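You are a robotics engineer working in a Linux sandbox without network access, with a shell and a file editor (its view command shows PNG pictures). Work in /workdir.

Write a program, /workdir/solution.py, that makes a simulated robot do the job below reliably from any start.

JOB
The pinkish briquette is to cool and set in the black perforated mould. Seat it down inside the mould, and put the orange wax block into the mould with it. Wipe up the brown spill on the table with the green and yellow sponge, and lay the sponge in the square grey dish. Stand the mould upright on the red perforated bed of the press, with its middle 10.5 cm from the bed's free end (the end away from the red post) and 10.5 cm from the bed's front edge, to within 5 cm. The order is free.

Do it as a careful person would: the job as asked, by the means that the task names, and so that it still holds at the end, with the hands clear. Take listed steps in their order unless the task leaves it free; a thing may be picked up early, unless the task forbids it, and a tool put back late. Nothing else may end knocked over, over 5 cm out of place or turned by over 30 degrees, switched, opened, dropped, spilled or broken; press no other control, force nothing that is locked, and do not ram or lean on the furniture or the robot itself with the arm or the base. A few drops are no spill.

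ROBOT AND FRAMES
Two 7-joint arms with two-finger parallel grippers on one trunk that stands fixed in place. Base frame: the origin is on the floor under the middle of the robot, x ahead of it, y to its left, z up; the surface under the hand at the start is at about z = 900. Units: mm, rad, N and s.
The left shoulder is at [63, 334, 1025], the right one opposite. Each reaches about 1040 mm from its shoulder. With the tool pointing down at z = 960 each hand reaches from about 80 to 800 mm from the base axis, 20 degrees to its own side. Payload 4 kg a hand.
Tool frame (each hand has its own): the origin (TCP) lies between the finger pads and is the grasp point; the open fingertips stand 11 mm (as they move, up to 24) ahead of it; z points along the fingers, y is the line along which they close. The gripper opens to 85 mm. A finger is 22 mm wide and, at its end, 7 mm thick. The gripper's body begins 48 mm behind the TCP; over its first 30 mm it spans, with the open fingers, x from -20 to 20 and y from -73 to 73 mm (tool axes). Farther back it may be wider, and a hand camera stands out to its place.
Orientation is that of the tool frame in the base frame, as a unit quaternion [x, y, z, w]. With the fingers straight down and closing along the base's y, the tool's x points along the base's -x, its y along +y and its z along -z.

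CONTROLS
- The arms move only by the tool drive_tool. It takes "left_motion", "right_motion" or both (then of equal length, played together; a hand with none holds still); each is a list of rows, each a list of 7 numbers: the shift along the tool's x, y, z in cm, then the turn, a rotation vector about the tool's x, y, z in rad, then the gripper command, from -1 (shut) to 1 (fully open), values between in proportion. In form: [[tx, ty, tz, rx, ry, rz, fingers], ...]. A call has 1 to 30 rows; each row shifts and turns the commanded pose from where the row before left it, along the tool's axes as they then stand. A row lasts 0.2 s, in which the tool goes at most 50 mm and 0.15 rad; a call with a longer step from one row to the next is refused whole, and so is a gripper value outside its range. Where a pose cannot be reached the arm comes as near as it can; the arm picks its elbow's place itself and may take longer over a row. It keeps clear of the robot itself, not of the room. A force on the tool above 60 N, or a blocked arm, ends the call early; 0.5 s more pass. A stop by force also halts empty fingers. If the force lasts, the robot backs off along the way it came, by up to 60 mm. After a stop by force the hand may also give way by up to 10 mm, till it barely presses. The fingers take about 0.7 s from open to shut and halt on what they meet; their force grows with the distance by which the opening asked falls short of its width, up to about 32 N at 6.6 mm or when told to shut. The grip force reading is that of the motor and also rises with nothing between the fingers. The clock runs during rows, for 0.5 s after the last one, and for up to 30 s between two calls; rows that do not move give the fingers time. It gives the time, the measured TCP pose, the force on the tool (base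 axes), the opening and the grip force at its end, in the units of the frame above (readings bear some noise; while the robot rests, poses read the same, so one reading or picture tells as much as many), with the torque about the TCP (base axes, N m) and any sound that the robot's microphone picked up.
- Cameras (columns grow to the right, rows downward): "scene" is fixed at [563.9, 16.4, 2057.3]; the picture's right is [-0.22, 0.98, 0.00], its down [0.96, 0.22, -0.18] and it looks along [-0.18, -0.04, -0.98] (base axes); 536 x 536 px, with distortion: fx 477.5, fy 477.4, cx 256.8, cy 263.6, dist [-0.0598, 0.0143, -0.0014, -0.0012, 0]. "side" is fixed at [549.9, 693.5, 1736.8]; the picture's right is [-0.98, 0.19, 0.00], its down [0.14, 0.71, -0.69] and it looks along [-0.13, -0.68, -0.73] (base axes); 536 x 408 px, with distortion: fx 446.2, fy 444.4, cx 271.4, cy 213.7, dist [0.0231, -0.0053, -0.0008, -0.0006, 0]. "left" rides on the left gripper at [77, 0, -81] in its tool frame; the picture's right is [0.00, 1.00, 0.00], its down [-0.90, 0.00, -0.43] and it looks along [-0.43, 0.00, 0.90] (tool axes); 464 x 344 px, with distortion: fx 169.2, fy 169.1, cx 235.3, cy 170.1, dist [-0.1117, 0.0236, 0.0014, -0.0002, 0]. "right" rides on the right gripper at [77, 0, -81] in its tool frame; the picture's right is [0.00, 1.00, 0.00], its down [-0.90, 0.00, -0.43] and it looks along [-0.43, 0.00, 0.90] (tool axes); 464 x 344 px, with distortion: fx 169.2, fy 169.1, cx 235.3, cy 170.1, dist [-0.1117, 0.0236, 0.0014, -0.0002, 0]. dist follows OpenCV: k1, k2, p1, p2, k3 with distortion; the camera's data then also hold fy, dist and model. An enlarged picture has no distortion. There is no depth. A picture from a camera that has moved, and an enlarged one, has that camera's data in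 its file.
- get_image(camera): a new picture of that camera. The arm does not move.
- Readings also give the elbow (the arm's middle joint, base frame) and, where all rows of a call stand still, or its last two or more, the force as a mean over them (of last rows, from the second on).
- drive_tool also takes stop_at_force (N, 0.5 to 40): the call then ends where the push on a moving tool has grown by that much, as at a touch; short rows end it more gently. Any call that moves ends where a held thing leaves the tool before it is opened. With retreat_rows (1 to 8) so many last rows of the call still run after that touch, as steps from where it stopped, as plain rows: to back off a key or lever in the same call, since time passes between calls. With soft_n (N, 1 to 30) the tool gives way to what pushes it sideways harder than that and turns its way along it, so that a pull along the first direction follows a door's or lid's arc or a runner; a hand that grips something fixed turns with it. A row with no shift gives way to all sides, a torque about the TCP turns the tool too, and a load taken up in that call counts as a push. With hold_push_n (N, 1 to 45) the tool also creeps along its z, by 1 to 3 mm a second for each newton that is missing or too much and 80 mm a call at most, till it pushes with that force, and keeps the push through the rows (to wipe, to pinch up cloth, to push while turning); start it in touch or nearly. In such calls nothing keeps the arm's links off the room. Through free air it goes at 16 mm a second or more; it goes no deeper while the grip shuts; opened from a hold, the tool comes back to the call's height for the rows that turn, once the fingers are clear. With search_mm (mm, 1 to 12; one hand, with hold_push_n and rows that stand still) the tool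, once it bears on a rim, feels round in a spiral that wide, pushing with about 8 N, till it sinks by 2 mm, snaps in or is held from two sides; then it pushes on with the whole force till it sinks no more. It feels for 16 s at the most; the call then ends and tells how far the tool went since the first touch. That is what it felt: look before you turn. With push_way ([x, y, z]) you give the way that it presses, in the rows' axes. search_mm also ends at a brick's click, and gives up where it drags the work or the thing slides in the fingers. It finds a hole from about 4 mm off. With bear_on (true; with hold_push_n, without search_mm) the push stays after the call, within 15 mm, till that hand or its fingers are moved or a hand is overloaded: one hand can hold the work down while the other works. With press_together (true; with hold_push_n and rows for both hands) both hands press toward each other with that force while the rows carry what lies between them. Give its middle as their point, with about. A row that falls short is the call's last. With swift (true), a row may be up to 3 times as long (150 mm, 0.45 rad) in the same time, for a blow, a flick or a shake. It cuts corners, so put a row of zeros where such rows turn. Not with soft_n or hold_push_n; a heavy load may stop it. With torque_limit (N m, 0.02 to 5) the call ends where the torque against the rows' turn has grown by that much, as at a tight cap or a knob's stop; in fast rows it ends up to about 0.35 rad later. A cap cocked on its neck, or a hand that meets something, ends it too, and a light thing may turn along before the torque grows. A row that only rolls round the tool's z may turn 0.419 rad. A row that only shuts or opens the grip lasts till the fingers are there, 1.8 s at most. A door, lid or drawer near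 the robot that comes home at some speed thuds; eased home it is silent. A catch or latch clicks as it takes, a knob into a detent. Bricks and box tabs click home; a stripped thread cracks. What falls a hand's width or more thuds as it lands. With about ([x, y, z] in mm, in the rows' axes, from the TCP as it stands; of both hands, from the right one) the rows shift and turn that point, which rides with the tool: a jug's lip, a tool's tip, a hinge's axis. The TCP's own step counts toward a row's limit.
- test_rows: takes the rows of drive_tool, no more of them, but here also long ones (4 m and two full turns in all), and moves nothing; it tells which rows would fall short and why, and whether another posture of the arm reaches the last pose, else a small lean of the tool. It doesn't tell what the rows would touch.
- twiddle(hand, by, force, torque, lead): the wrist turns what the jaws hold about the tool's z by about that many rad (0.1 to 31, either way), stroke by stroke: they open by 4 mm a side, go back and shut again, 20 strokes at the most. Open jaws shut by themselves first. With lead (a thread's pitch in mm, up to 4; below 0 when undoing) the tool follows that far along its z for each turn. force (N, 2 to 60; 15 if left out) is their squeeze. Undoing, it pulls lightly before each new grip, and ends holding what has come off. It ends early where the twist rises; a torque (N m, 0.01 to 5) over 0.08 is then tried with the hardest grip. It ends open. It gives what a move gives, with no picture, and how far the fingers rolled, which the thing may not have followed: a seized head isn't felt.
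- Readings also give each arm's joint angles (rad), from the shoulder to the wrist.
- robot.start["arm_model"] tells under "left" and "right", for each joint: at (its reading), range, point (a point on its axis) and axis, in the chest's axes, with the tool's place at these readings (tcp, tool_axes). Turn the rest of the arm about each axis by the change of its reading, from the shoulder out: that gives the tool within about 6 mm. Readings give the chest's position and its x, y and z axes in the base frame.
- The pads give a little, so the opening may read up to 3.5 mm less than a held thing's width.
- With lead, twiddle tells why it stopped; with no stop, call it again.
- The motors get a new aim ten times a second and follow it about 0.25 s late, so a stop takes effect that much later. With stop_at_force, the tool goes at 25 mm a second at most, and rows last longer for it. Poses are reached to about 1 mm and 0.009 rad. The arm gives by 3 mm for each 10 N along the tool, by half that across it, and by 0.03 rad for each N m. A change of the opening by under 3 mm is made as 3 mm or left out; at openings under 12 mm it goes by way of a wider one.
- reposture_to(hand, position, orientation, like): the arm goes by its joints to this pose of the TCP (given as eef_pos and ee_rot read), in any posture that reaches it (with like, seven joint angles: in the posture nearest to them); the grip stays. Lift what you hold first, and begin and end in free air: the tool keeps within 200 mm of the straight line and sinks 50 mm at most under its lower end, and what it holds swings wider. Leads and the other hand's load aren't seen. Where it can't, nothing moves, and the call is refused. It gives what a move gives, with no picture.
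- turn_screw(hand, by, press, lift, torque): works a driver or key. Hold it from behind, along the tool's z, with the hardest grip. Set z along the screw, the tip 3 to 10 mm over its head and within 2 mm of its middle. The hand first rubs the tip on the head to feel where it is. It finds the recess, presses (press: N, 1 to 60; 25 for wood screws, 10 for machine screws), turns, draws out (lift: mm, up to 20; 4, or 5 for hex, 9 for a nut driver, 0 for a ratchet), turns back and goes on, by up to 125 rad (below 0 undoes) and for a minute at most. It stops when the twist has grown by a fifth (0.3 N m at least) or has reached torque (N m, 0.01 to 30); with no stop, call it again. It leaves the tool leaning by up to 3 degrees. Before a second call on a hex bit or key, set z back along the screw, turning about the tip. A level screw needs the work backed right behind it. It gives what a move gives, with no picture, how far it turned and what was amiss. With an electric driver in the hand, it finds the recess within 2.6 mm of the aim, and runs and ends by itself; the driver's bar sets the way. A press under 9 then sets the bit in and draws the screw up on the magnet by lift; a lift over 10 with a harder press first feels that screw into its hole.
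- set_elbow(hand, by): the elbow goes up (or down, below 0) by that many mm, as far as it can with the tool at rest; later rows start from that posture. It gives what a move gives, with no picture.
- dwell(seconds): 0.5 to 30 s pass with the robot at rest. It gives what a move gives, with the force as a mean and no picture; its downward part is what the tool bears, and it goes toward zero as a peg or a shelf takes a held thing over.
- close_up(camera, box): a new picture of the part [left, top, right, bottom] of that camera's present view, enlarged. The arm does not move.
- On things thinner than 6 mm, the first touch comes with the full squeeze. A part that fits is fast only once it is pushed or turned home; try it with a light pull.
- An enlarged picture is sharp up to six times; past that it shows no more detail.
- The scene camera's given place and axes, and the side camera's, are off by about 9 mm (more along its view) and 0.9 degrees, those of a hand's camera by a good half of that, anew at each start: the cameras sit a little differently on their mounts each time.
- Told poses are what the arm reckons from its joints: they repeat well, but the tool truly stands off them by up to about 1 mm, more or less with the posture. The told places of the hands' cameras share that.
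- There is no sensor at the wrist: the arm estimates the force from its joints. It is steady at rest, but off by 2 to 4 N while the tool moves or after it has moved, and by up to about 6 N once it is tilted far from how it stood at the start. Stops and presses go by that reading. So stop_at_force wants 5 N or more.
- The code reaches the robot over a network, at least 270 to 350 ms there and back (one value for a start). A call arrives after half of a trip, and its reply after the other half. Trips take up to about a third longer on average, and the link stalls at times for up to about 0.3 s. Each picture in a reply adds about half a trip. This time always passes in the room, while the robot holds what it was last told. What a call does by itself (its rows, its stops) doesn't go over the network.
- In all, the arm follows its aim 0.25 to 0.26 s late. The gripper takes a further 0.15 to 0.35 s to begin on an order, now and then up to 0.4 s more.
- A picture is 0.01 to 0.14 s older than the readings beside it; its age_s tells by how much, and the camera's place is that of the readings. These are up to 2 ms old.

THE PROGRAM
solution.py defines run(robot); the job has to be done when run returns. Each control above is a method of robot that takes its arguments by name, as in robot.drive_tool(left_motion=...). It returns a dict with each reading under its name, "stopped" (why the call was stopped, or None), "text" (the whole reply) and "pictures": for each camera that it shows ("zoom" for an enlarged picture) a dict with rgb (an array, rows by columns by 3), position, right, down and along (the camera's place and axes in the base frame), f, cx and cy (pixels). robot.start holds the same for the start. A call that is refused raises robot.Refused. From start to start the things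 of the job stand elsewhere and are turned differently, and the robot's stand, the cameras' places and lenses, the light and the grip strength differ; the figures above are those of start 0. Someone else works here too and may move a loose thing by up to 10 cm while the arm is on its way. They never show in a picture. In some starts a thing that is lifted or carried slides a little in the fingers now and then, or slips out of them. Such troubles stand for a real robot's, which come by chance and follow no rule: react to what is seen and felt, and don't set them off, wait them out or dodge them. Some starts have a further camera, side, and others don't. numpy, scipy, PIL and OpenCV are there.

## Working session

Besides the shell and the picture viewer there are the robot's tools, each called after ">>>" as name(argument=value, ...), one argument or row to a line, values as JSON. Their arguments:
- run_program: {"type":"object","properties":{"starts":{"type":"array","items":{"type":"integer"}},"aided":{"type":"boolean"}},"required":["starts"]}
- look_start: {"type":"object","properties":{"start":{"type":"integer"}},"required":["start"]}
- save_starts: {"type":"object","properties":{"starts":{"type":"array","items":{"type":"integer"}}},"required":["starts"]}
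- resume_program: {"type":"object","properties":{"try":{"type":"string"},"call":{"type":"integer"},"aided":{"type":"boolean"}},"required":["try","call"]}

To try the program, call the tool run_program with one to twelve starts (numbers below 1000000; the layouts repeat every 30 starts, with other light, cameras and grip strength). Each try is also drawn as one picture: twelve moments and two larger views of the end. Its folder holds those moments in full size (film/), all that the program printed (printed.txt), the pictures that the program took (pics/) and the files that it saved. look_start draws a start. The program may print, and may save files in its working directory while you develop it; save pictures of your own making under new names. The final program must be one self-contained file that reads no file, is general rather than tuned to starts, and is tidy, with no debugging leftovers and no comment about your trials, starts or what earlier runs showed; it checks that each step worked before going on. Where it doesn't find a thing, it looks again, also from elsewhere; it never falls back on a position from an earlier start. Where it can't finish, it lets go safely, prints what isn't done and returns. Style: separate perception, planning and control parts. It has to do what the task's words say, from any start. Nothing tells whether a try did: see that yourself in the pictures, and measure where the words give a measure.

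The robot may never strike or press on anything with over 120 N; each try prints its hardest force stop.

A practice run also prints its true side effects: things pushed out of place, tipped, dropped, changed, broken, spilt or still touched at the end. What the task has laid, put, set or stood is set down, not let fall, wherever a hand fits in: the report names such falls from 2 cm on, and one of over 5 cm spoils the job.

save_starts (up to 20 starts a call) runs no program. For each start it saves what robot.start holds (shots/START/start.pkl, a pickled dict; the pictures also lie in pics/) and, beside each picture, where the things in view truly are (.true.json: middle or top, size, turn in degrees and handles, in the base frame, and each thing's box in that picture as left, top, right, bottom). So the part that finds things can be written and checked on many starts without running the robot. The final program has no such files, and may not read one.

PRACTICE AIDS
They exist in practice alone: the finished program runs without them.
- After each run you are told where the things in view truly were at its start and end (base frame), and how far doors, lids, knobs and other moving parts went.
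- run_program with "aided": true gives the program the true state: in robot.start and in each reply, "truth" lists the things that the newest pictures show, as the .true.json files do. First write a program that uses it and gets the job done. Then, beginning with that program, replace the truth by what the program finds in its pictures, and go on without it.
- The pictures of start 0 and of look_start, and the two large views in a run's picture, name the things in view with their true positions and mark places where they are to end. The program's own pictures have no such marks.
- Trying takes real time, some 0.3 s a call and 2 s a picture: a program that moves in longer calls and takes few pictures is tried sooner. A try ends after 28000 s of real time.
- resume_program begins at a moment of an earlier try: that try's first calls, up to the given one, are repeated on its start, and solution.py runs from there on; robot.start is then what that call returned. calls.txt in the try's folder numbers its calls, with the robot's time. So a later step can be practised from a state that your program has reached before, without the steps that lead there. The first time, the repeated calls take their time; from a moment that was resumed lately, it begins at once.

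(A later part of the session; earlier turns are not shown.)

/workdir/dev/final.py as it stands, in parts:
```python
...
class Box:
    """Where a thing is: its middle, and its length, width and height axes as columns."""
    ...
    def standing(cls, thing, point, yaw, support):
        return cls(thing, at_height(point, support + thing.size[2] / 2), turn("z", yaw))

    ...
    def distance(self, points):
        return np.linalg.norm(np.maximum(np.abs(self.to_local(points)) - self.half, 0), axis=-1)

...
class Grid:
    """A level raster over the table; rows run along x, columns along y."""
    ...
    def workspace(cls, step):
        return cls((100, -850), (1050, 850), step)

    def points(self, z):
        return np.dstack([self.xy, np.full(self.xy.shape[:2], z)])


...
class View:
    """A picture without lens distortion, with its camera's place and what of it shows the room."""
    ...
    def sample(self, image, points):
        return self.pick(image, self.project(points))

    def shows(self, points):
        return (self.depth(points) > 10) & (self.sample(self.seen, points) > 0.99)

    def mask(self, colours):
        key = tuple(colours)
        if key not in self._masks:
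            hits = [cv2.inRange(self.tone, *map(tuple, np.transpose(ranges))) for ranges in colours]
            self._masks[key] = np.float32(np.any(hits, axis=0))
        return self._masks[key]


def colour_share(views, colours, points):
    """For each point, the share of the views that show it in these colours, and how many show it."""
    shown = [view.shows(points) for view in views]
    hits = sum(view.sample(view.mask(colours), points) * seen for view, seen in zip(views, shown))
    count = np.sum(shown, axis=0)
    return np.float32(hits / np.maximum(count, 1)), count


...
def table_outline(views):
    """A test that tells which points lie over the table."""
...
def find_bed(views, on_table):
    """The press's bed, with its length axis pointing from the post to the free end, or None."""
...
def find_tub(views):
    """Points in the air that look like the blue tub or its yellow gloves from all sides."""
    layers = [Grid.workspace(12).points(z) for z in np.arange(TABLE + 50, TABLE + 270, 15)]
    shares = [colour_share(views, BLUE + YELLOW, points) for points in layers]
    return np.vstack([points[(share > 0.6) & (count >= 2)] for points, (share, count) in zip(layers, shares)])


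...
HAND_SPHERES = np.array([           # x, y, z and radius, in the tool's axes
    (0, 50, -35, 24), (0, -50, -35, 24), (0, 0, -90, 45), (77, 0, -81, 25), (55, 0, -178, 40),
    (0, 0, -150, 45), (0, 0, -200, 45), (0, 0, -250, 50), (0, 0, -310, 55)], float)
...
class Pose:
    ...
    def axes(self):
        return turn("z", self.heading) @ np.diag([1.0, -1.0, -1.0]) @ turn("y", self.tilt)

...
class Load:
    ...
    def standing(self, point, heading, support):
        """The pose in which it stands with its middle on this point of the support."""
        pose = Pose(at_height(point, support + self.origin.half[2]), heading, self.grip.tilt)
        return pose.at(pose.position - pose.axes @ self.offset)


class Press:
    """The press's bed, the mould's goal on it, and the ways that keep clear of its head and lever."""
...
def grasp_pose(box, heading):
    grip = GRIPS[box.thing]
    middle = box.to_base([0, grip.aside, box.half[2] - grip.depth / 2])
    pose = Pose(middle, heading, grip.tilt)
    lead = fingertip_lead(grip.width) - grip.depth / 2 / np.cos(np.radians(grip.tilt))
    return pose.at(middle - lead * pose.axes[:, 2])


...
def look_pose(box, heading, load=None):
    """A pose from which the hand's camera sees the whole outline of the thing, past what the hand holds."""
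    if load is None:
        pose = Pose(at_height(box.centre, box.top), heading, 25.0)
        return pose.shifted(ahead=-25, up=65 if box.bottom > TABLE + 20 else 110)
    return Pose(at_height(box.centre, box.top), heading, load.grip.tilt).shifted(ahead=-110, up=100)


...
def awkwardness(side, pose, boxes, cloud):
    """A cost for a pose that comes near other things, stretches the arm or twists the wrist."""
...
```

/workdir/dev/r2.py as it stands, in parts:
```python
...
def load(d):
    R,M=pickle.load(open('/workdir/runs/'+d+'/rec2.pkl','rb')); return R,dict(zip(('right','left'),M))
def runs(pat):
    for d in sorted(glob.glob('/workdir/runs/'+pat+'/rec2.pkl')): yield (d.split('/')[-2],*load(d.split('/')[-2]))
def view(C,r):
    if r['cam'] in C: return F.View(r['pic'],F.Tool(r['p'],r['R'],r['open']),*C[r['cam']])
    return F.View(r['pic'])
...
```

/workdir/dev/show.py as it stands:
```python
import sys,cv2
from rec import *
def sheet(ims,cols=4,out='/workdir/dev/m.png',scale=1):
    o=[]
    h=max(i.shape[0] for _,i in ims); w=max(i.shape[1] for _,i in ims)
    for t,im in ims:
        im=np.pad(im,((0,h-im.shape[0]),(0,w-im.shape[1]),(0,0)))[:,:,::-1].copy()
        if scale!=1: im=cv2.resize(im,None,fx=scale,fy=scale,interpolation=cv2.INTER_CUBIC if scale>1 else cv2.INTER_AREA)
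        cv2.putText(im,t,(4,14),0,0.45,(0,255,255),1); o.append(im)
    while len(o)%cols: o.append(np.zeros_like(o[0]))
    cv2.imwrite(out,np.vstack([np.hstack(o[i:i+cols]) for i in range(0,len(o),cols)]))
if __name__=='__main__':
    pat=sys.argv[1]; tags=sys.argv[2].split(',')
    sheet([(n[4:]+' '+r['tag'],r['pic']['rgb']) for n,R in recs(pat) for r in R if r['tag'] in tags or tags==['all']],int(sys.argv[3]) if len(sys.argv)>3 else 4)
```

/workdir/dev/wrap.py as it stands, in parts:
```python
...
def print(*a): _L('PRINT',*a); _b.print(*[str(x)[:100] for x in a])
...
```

```bash
cd /workdir/dev; cat > t20.py <<'E'
from r2 import *
from scipy.spatial import cKDTree
import re
def survey(name):
    R,C=load(name); vs=[view(C,r) for r in R[:12]]
    return vs,R
if __name__=='__main__':
  for name in ('029_start136','023_start76','024_start106'):
    vs,R=survey(name)
    pts=F.find_tub(vs)
    far=pts[pts[:,1]<330]
    print(name,len(pts),'spurious',len(far)); print(far[:30])
    on=F.table_outline(vs); bed=F.find_bed(vs,on); press=F.Press(bed)
    m=F.Box.standing(F.MOULD,(521,80.8),89.8,900); b=F.Box.standing(F.BRIQUETTE,(490,320),90,900)
    for h in (-90,90):
        for nm,p in (('look',F.look_pose(m,h)),('grasp',F.grasp_pose(m,h))):
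            c=p.position+F.HAND_SPHERES[:,:3]@p.axes.T; r=F.HAND_SPHERES[:,3]
            print(h,nm,p.position,'cost %.0f'%F.awkwardness('left',p,[b,press.head],cKDTree(pts)),'cloud gap %.0f'%(cKDTree(pts).query(c)[0]-r).min(),'briq %.0f head %.0f'%((b.distance(c)-r).min(),(press.head.distance(c)-r).min()))
E
python3 t20.py; python3 r2.py 029_start136 6,7,8,9,10,11
```

```text
029_start136 5396 spurious 472
[[ 796. -550.  950.]
 [ 796. -526.  965.]
 [ 736.  326.  980.]
 [ 700.  326.  995.]
 [ 712.  326.  995.]
 [ 724.  326.  995.]
 [ 736.  326.  995.]
 [ 748. -502.  995.]
 [ 748.  326.  995.]
 [ 760.  326.  995.]
 [ 664.  326. 1010.]
 [ 676.  326. 1010.]
 [ 688.  314. 1010.]
 [ 688.  326. 1010.]
 [ 700.  314. 1010.]
 [ 700.  326. 1010.]
 [ 712.  314. 1010.]
 [ 712.  326. 1010.]
 [ 724.  326. 1010.]
 [ 736.  326. 1010.]
 [ 748.  326. 1010.]
 [ 760.  326. 1010.]
 [ 772.  326. 1010.]
 [ 784.  326. 1010.]
 [ 640.  326. 1025.]
 [ 652.  326. 1025.]
 [ 664.  326. 1025.]
 [ 676.  314. 1025.]
 [ 676.  326. 1025.]
 [ 688.  314. 1025.]]
-90 look [ 521.   105.8 1110. ] cost 0 cloud gap 68 briq 191 head 169
-90 grasp [567.   79.3 974.7] cost 78 cloud gap -1 briq 103 head 118
90 look [ 521.    55.8 1110. ] cost 50 cloud gap 142 briq 241 head 107
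90 grasp [567.   82.  974.7] cost 0 cloud gap 129 briq 149 head 56
023_start76 6061 spurious 417
[[ 700.  326.  995.]
 [ 712.  326.  995.]
 [ 724.  326.  995.]
 [ 736.  326.  995.]
 [ 748. -502.  995.]
 [ 748.  326.  995.]
 [ 664.  326. 1010.]
 [ 676.  326. 1010.]
 [ 688.  314. 1010.]
 [ 688.  326. 1010.]
 [ 700.  314. 1010.]
 [ 700.  326. 1010.]
 [ 712.  326. 1010.]
 [ 724.  326. 1010.]
 [ 736.  326. 1010.]
 [ 748.  326. 1010.]
 [ 760.  326. 1010.]
 [ 772.  326. 1010.]
 [ 640.  326. 1025.]
 [ 652.  326. 1025.]
 [ 664.  326. 1025.]
 [ 676.  314. 1025.]
 [ 676.  326. 1025.]
 [ 688.  314. 1025.]
 [ 688.  326. 1025.]
 [ 700.  314. 1025.]
 [ 700.  326. 1025.]
 [ 712.  326. 1025.]
 [ 724.  326. 1025.]
 [ 736.  326. 1025.]]
-90 look [ 521.   105.8 1110. ] cost 0 cloud gap 81 briq 191 head 169
-90 grasp [567.   79.3 974.7] cost 15 cloud gap 20 briq 103 head 117
90 look [ 521.    55.8 1110. ] cost 50 cloud gap 158 briq 241 head 107
90 grasp [567.   82.  974.7] cost 0 cloud gap 135 briq 149 head 57
024_start106 5641 spurious 390
[[ 700.  326.  995.]
 [ 712.  326.  995.]
 [ 724.  326.  995.]
 [ 736.  326.  995.]
 [ 748.  326.  995.]
 [ 664.  326. 1010.]
 [ 676.  326. 1010.]
 [ 688.  326. 1010.]
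 [ 700.  314. 1010.]
 [ 700.  326. 1010.]
 [ 712.  326. 1010.]
 [ 724.  326. 1010.]
 [ 736.  326. 1010.]
 [ 748.  326. 1010.]
 [ 760.  326. 1010.]
 [ 772.  326. 1010.]
 [ 640.  326. 1025.]
 [ 652.  326. 1025.]
 [ 664.  326. 1025.]
 [ 676.  314. 1025.]
 [ 676.  326. 1025.]
 [ 688.  314. 1025.]
 [ 688.  326. 1025.]
 [ 700.  314. 1025.]
 [ 700.  326. 1025.]
 [ 712.  326. 1025.]
 [ 724.  326. 1025.]
 [ 736.  326. 1025.]
 [ 748.  326. 1025.]
 [ 760.  326. 1025.]]
-90 look [ 521.   105.8 1110. ] cost 0 cloud gap 82 briq 191 head 167
-90 grasp [567.   79.3 974.7] cost 6 cloud gap 23 briq 103 head 116
90 look [ 521.    55.8 1110. ] cost 50 cloud gap 159 briq 241 head 106
90 grasp [567.   82.  974.7] cost 0 cloud gap 144 briq 149 head 55
```

View /workdir/dev/m.png

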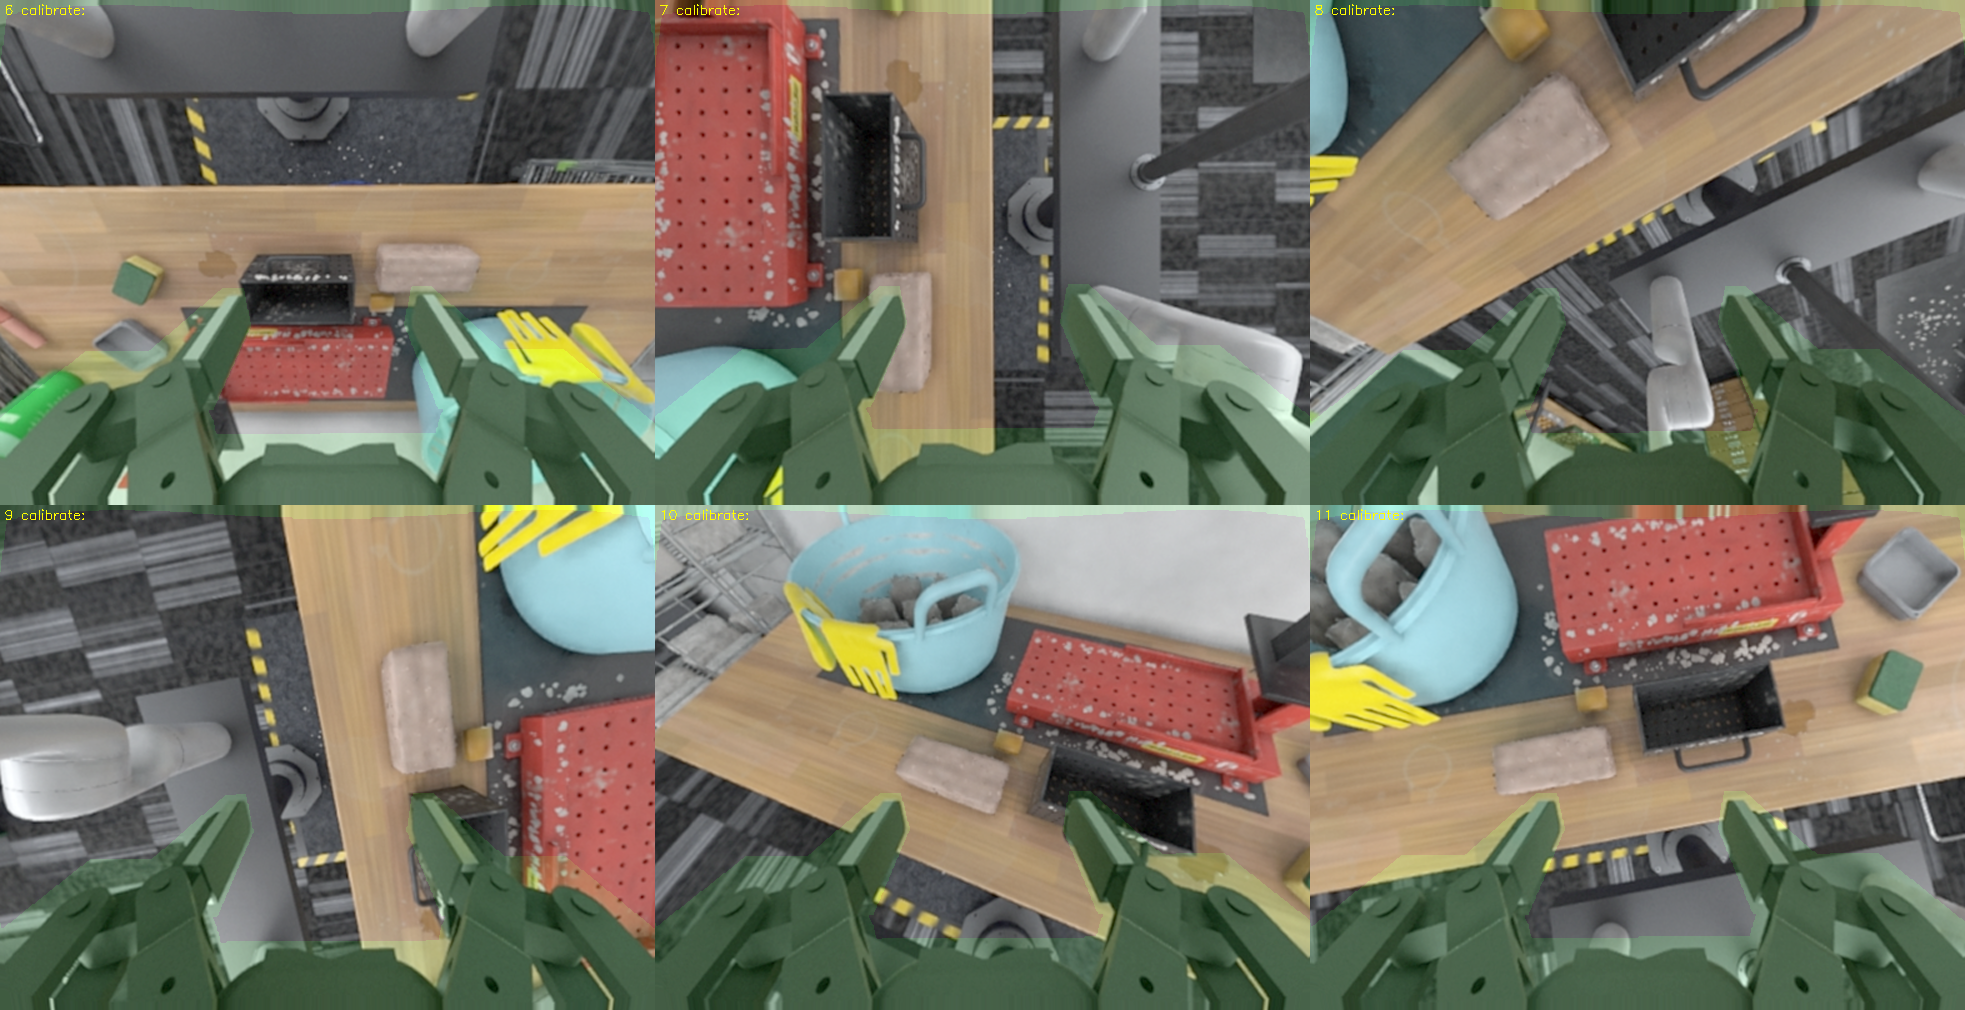

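```bash
cd /workdir/dev; cat > t21.py <<'E'
from t20 import *
def cloud(views,minc,th=0.6):
    layers=[F.Grid.workspace(12).points(z) for z in np.arange(950,1170,15)]
    sh=[F.colour_share(views,F.BLUE+F.YELLOW,p) for p in layers]
    return np.vstack([p[(s>th)&(c>=minc)] for p,(s,c) in zip(layers,sh)])
def plot(pts):
    im=np.full((420,520,3),255,np.uint8)
    for p in pts[np.argsort(pts[:,2])]:
        col=cv2.applyColorMap(np.uint8([[np.clip((p[2]-950)/215*255,0,255)]]),cv2.COLORMAP_JET)[0,0][::-1]
        u,v=int((850-p[1])*.6),int((1050-p[0])*.6); cv2.rectangle(im,(u-3,v-3),(u+3,v+3),tuple(int(c) for c in col),-1)
    for y in range(0,900,100): cv2.line(im,(int((850-y)*.6),0),(int((850-y)*.6),420),(120,120,120),1); cv2.putText(im,str(y),(int((850-y)*.6)+2,415),0,.4,(0,0,0))
    for x in range(400,1100,100): cv2.line(im,(0,int((1050-x)*.6)),(520,int((1050-x)*.6)),(120,120,120),1); cv2.putText(im,str(x),(2,int((1050-x)*.6)-2),0,.4,(0,0,0))
    return im
ims=[]
for name in ('029_start136','027_start78','027_start94'):
    vs,R=survey(name)
    for minc,th in ((2,.6),(3,.6),(2,.8)):
        ims.append(('%s n>=%d th %.1f'%(name,minc,th),plot(cloud(vs,minc,th))))
sheet(ims,3)
E
python3 t21.py
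```

```text
(no output)
```

View /workdir/dev/m.png

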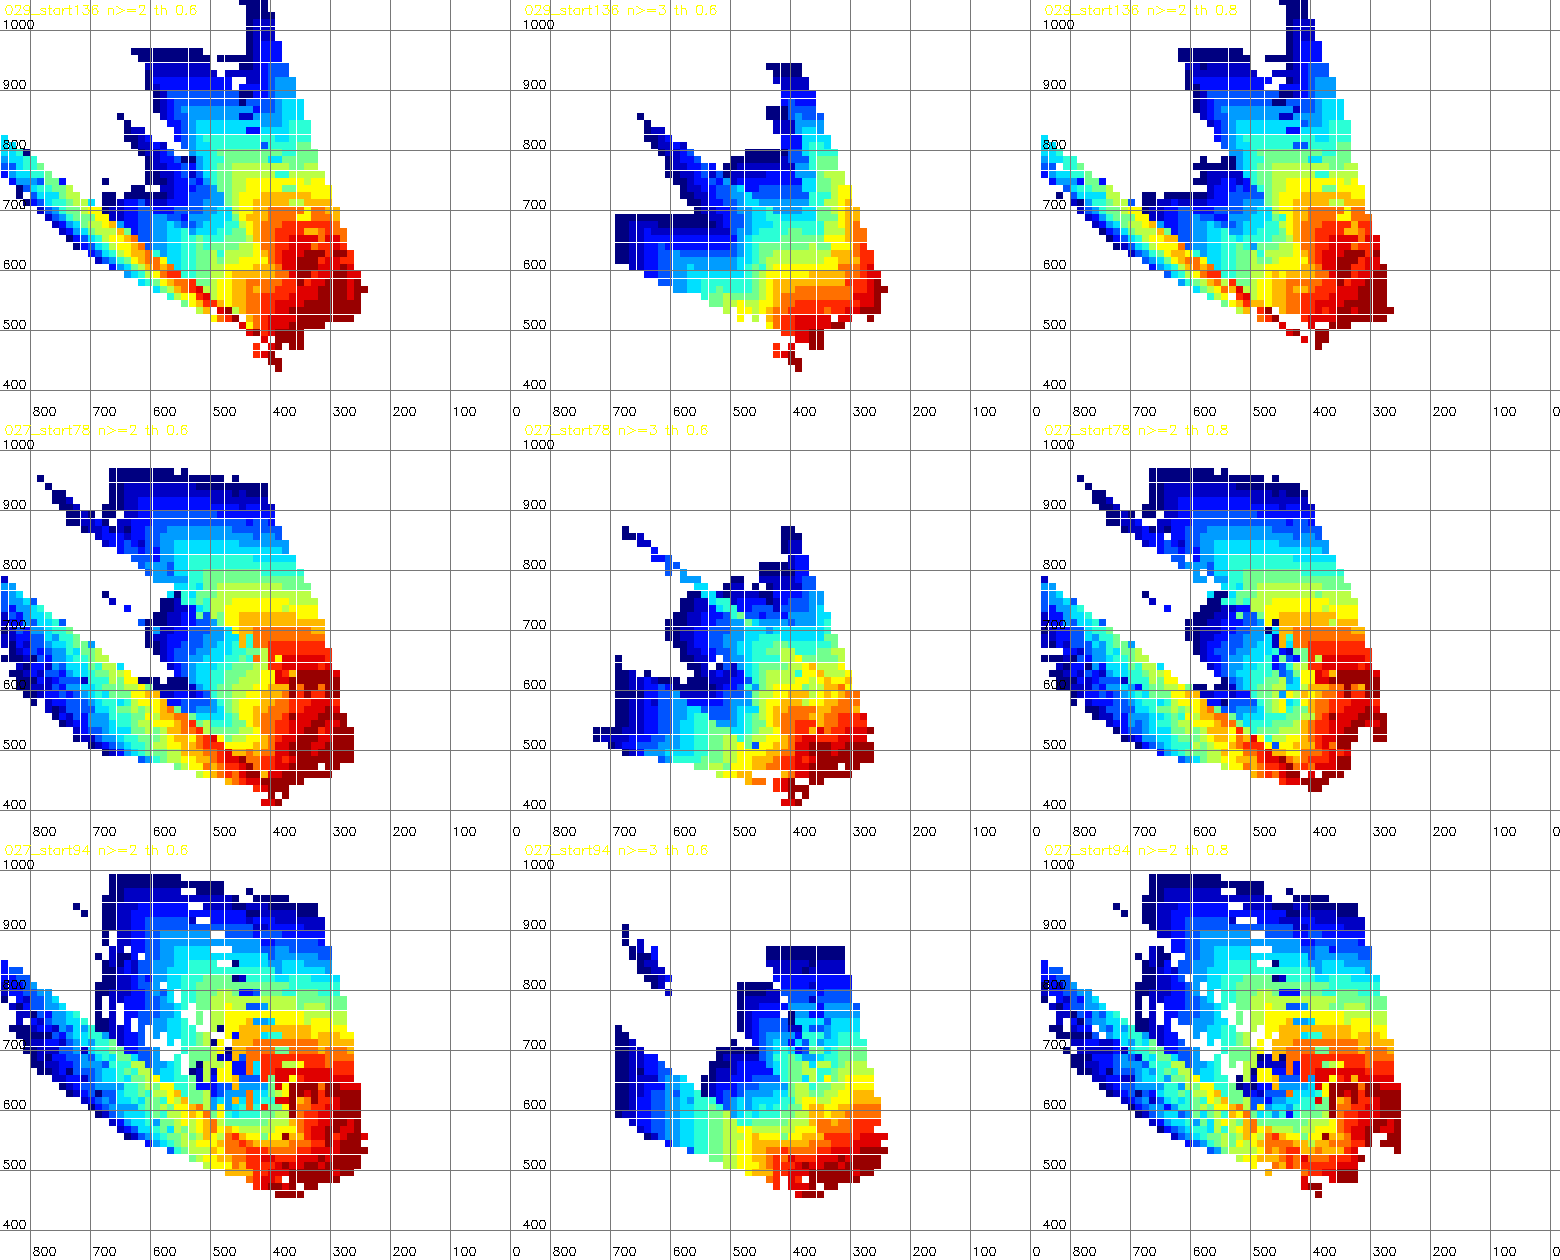

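```bash
cd /workdir/dev; cat > t22.py <<'E'
from r2 import *
# visual hull of the tub in bed-relative coordinates from many starts
g=F.Grid((-320,100),(320,700),4); zs=np.arange(910,1200,20)
hit=np.zeros((len(zs),)+g.xy.shape[:2]); cnt=hit.copy()
for name,R,C in list(runs('027_*'))+list(runs('023_*')):
    bed=[np.array(t['top']) for r in R for t in r['truth'] or [] if 'loading' in t['name']][0]
    for r in R:
        if r['cam']!='left': continue
        if r['tag'] not in('calibrate:','examine:briquette','examine:wax block'): continue
        v=view(C,r)
        for k,z in enumerate(zs):
            p=g.points(z)+[bed[0],bed[1],0]; s=v.shows(p)
            hit[k]+=v.sample(v.mask(F.BLUE+F.YELLOW),p)*s; cnt[k]+=s
ims=[]
for k,z in enumerate(zs):
    sh=hit[k]/np.maximum(cnt[k],1); im=cv2.applyColorMap(np.uint8(sh*255),cv2.COLORMAP_JET)[::-1,::-1,::-1].copy(); im[(cnt[k]<5)[::-1,::-1]]=0
    im=cv2.resize(im,None,fx=2.4,fy=2.4,interpolation=cv2.INTER_NEAREST)
    for y in range(100,700,100): cv2.line(im,(int((700-y)*.6),0),(int((700-y)*.6),400),(200,200,200),1); cv2.putText(im,str(y),(int((700-y)*.6)+2,380),0,.35,(255,255,255))
    for x in range(-300,320,100): cv2.line(im,(0,int((320-x)*.6)),(400,int((320-x)*.6)),(200,200,200),1); cv2.putText(im,str(x),(2,int((320-x)*.6)-2),0,.35,(255,255,255))
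    ims.append(('z %d'%z,im))
sheet(ims,5)
E
python3 t22.py
```

```text
(no output)
```

View /workdir/dev/m.png

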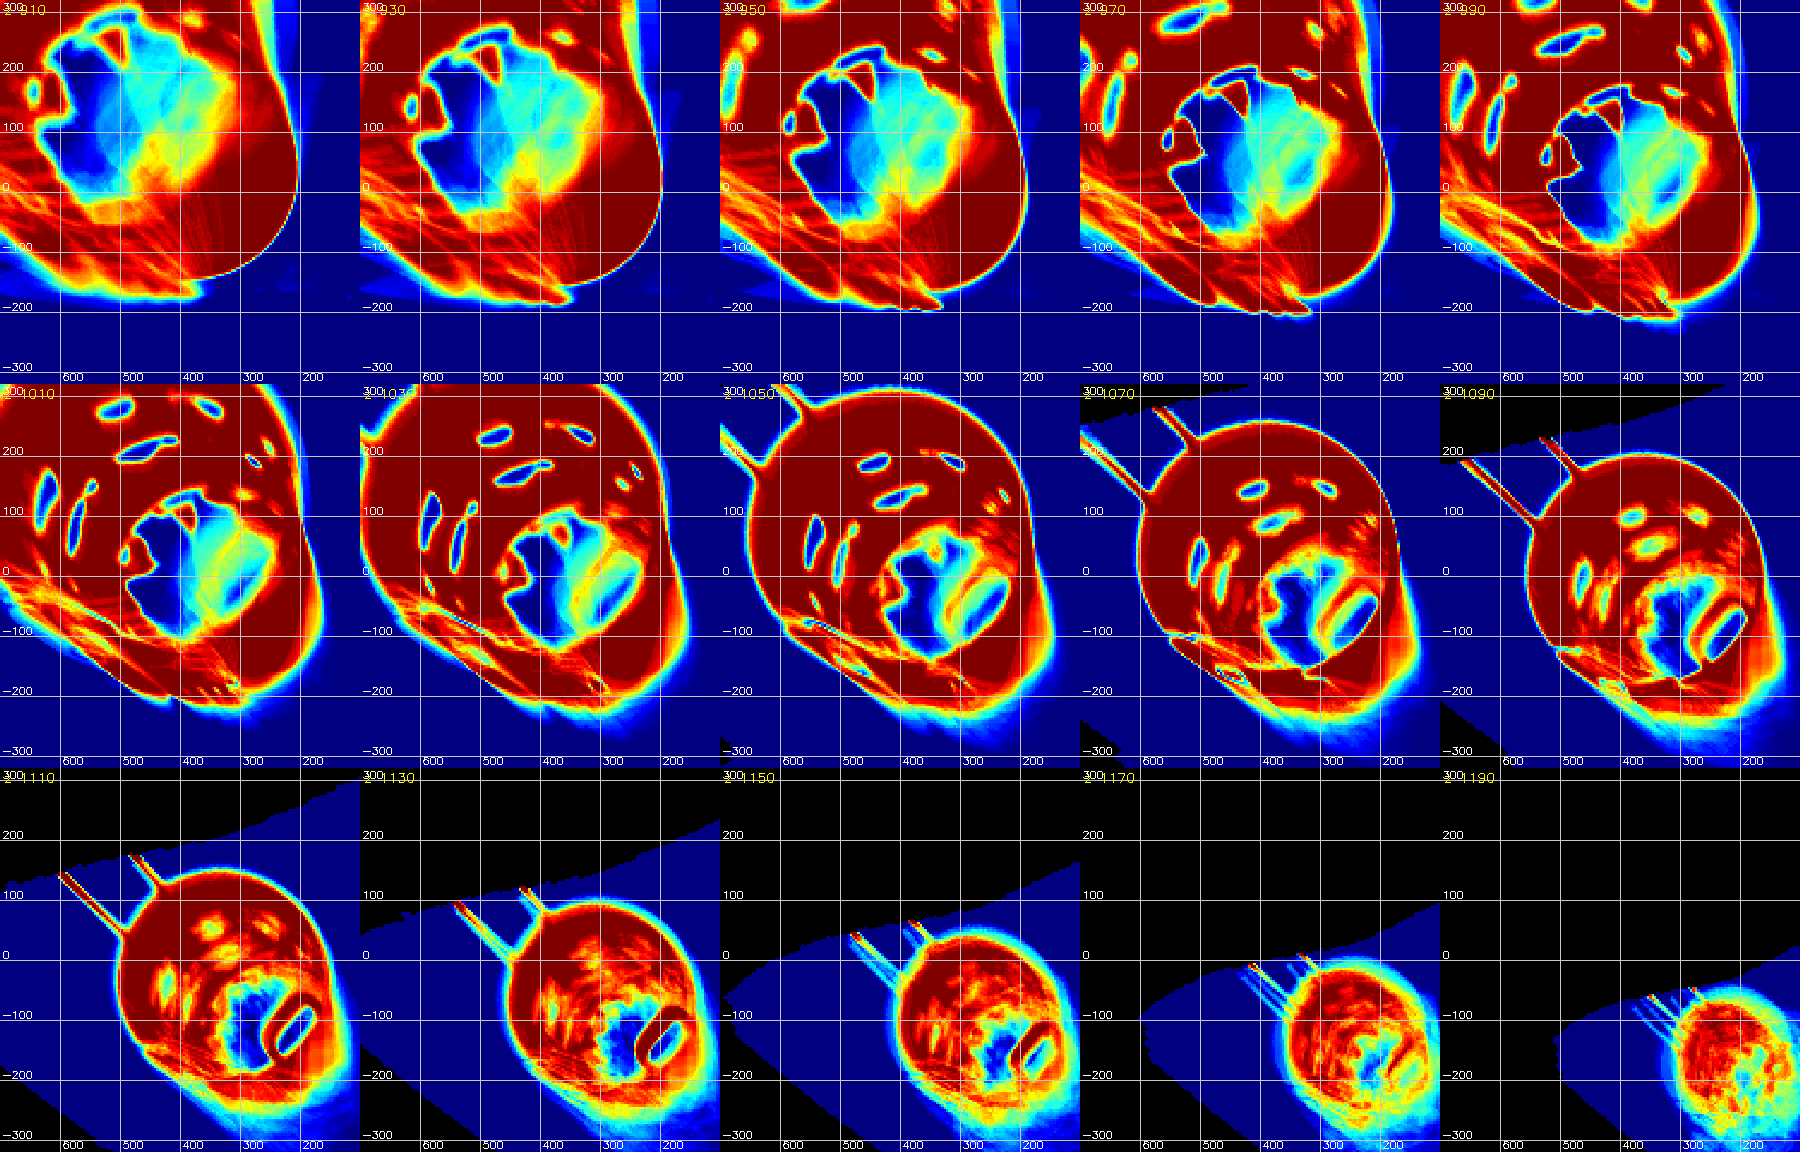

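```bash
cd /workdir/dev; cat > t23.py <<'E'
from r2 import *
import time
def find(views,R0=197,H=185):
    grid=F.Grid((100,-850),(1150,850),8)
    pts=grid.points(900+H); share,count=F.colour_share(views,F.BLUE+F.YELLOW,pts); seen=np.float32(count>0)
    off=np.arange(-32,33)*8; beyond=np.hypot(*np.meshgrid(off,off))-R0
    ks=[np.float32((beyond>a)&(beyond<b)) for a,b in((-45,-5),(5,45))]
    inside,band=(cv2.filter2D(share*seen+d*(1-seen),-1,k/k.sum(),borderType=cv2.BORDER_CONSTANT) for k,d in zip(ks,(.4,.3)))
    sc=inside-.7*band; c=np.unravel_index(sc.argmax(),sc.shape); return pts[c],sc.max()
out=[]
for pat in('016_*','023_*','027_*','029_*'):
    for name,R,C in runs(pat):
        bed=[np.array(t['top']) for r in R for t in r['truth'] or [] if 'loading' in t['name']][0]
        vs=[view(C,r) for r in R[:12]]; p,s=find(vs); out.append([*(p-bed)[:2],s]); print(name,bed[:2],(p-bed)[:2],'%.2f'%s)
o=np.array(out); print(o.mean(0),o.std(0),o.min(0),o.max(0))
E
python3 t23.py
```

```text
016_start36 [680. 155.] [ 12. 363.] 0.72
016_start42 [780. 155.] [-24. 347.] 0.60
016_start45 [730. 205.] [-14. 345.] 0.63
016_start46 [780. 155.] [-24. 347.] 0.63
016_start47 [730. 155.] [ 26. 379.] 0.64
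016_start48 [680. 155.] [ 20. 371.] 0.70
016_start49 [730. 105.] [ 10. 365.] 0.69
016_start60 [680. 155.] [ 20. 371.] 0.71
016_start61 [780. 205.] [-24. 345.] 0.67
016_start62 [780. 155.] [-24. 347.] 0.66
016_start63 [730. 155.] [ 26. 371.] 0.65
016_start64 [730. 105.] [ 26. 373.] 0.67
023_start65 [730. 155.] [-14. 347.] 0.73
023_start66 [680. 155.] [ 20. 371.] 0.70
023_start67 [730. 105.] [ 26. 373.] 0.65
023_start68 [680. 155.] [ 12. 363.] 0.72
023_start69 [780. 155.] [-24. 347.] 0.65
023_start70 [730. 105.] [ 34. 381.] 0.66
023_start71 [730. 155.] [ 26. 371.] 0.65
023_start72 [780. 155.] [ 16. 371.] 0.62
023_start73 [730. 205.] [ 26. 377.] 0.64
023_start74 [730. 205.] [ 26. 369.] 0.64
023_start75 [730. 205.] [-14. 337.] 0.64
023_start76 [780. 155.] [-16. 347.] 0.62
027_start107 [730. 155.] [-14. 347.] 0.65
027_start108 [680. 155.] [ 20. 371.] 0.69
027_start109 [730. 105.] [ 18. 373.] 0.67
027_start122 [780. 155.] [-24. 347.] 0.65
027_start77 [730. 155.] [ 26. 371.] 0.63
027_start78 [680. 155.] [ 12. 363.] 0.70
027_start79 [730. 105.] [ 26. 373.] 0.67
027_start90 [680. 155.] [ 20. 371.] 0.69
027_start91 [780. 205.] [-16. 345.] 0.61
027_start92 [780. 155.] [-24. 347.] 0.63
027_start93 [730. 155.] [ 10. 363.] 0.66
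027_start94 [730. 105.] [ 10. 365.] 0.68
029_start136 [780. 155.] [-16. 347.] 0.64
[  5.3 361.1   0.7] [20.2 12.6  0. ] [-24.  337.    0.6] [ 34.  381.    0.7]
```

```bash
cd /workdir/dev; cat > t24.py <<'E'
from r2 import *
import json
from PIL import Image
def fixed(name):
    out=[]
    for c in('scene',):
        p='/workdir/runs/%s/pics/000_%s'%(name,c); d=json.load(open(p+'.json')); d['rgb']=np.array(Image.open(p+'.png').convert('RGB')); out.append(F.View(d))
    return out
def score(views,R0=197,H=185):
    grid=F.Grid.workspace(8)
    pts=grid.points(900+H); share,count=F.colour_share(views,F.BLUE+F.YELLOW,pts); seen=np.float32(count>0)
    off=np.arange(-32,33)*8; beyond=np.hypot(*np.meshgrid(off,off))-R0
    ks=[np.float32((beyond>a)&(beyond<b)) for a,b in((-45,-5),(5,45))]
    inside,band=(cv2.filter2D(share*seen+d*(1-seen),-1,k/k.sum(),borderType=cv2.BORDER_CONSTANT) for k,d in zip(ks,(.4,.3)))
    return pts,inside-.7*band
out=[]
for pat in('016_*','023_*','027_*','029_*'):
    for name,R,C in runs(pat):
        bed=[np.array(t['top']) for r in R for t in r['truth'] or [] if 'loading' in t['name']][0]
        vs=[view(C,r) for r in R[:12]]; fx=fixed(name); row=[]
        pts,a=score(vs); _,b=score(fx); _,c=score(vs+fx)
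        for sc in(a,b,c,a+b):
            k=np.unravel_index(sc.argmax(),sc.shape); row+=[*(pts[k]-bed)[:2],100*sc.max()]
        out.append(row)
o=np.array(out); print(o.mean(0),o.std(0),o.min(0),o.max(0),sep='\n')
E
python3 t24.py; cat /workdir/runs/029_start136/pics/000_scene.json | head -c 600
```

```text
[  5.3 361.1  66.1  -3.8 329.1  50.9   5.9 360.   60.3  -7.2 342.1 106.7]
[20.2 12.6  3.2 13.9 18.1  8.9 15.8 13.1  5.8 11.3 12.7  9.5]
[-24.  337.   60.2 -38.  291.   33.3 -30.  337.   45.  -32.  291.   87.3]
[ 34.  381.   72.9  26.  363.   73.7  26.  389.   69.9  12.  365.  126.1]
{"position": [644.1, 64.8, 2089.3], "right": [-0.5012, 0.8653, 0.0], "down": [0.855, 0.4953, -0.1537], "along": [-0.133, -0.077, -0.9881], "f": 444.8, "cx": 256.8, "cy": 263.6, "fy": 444.7, "dist": [-0.0598, 0.0143, -0.0014, -0.0012, 0], "model": "radial", "age_s": 0.103}
```

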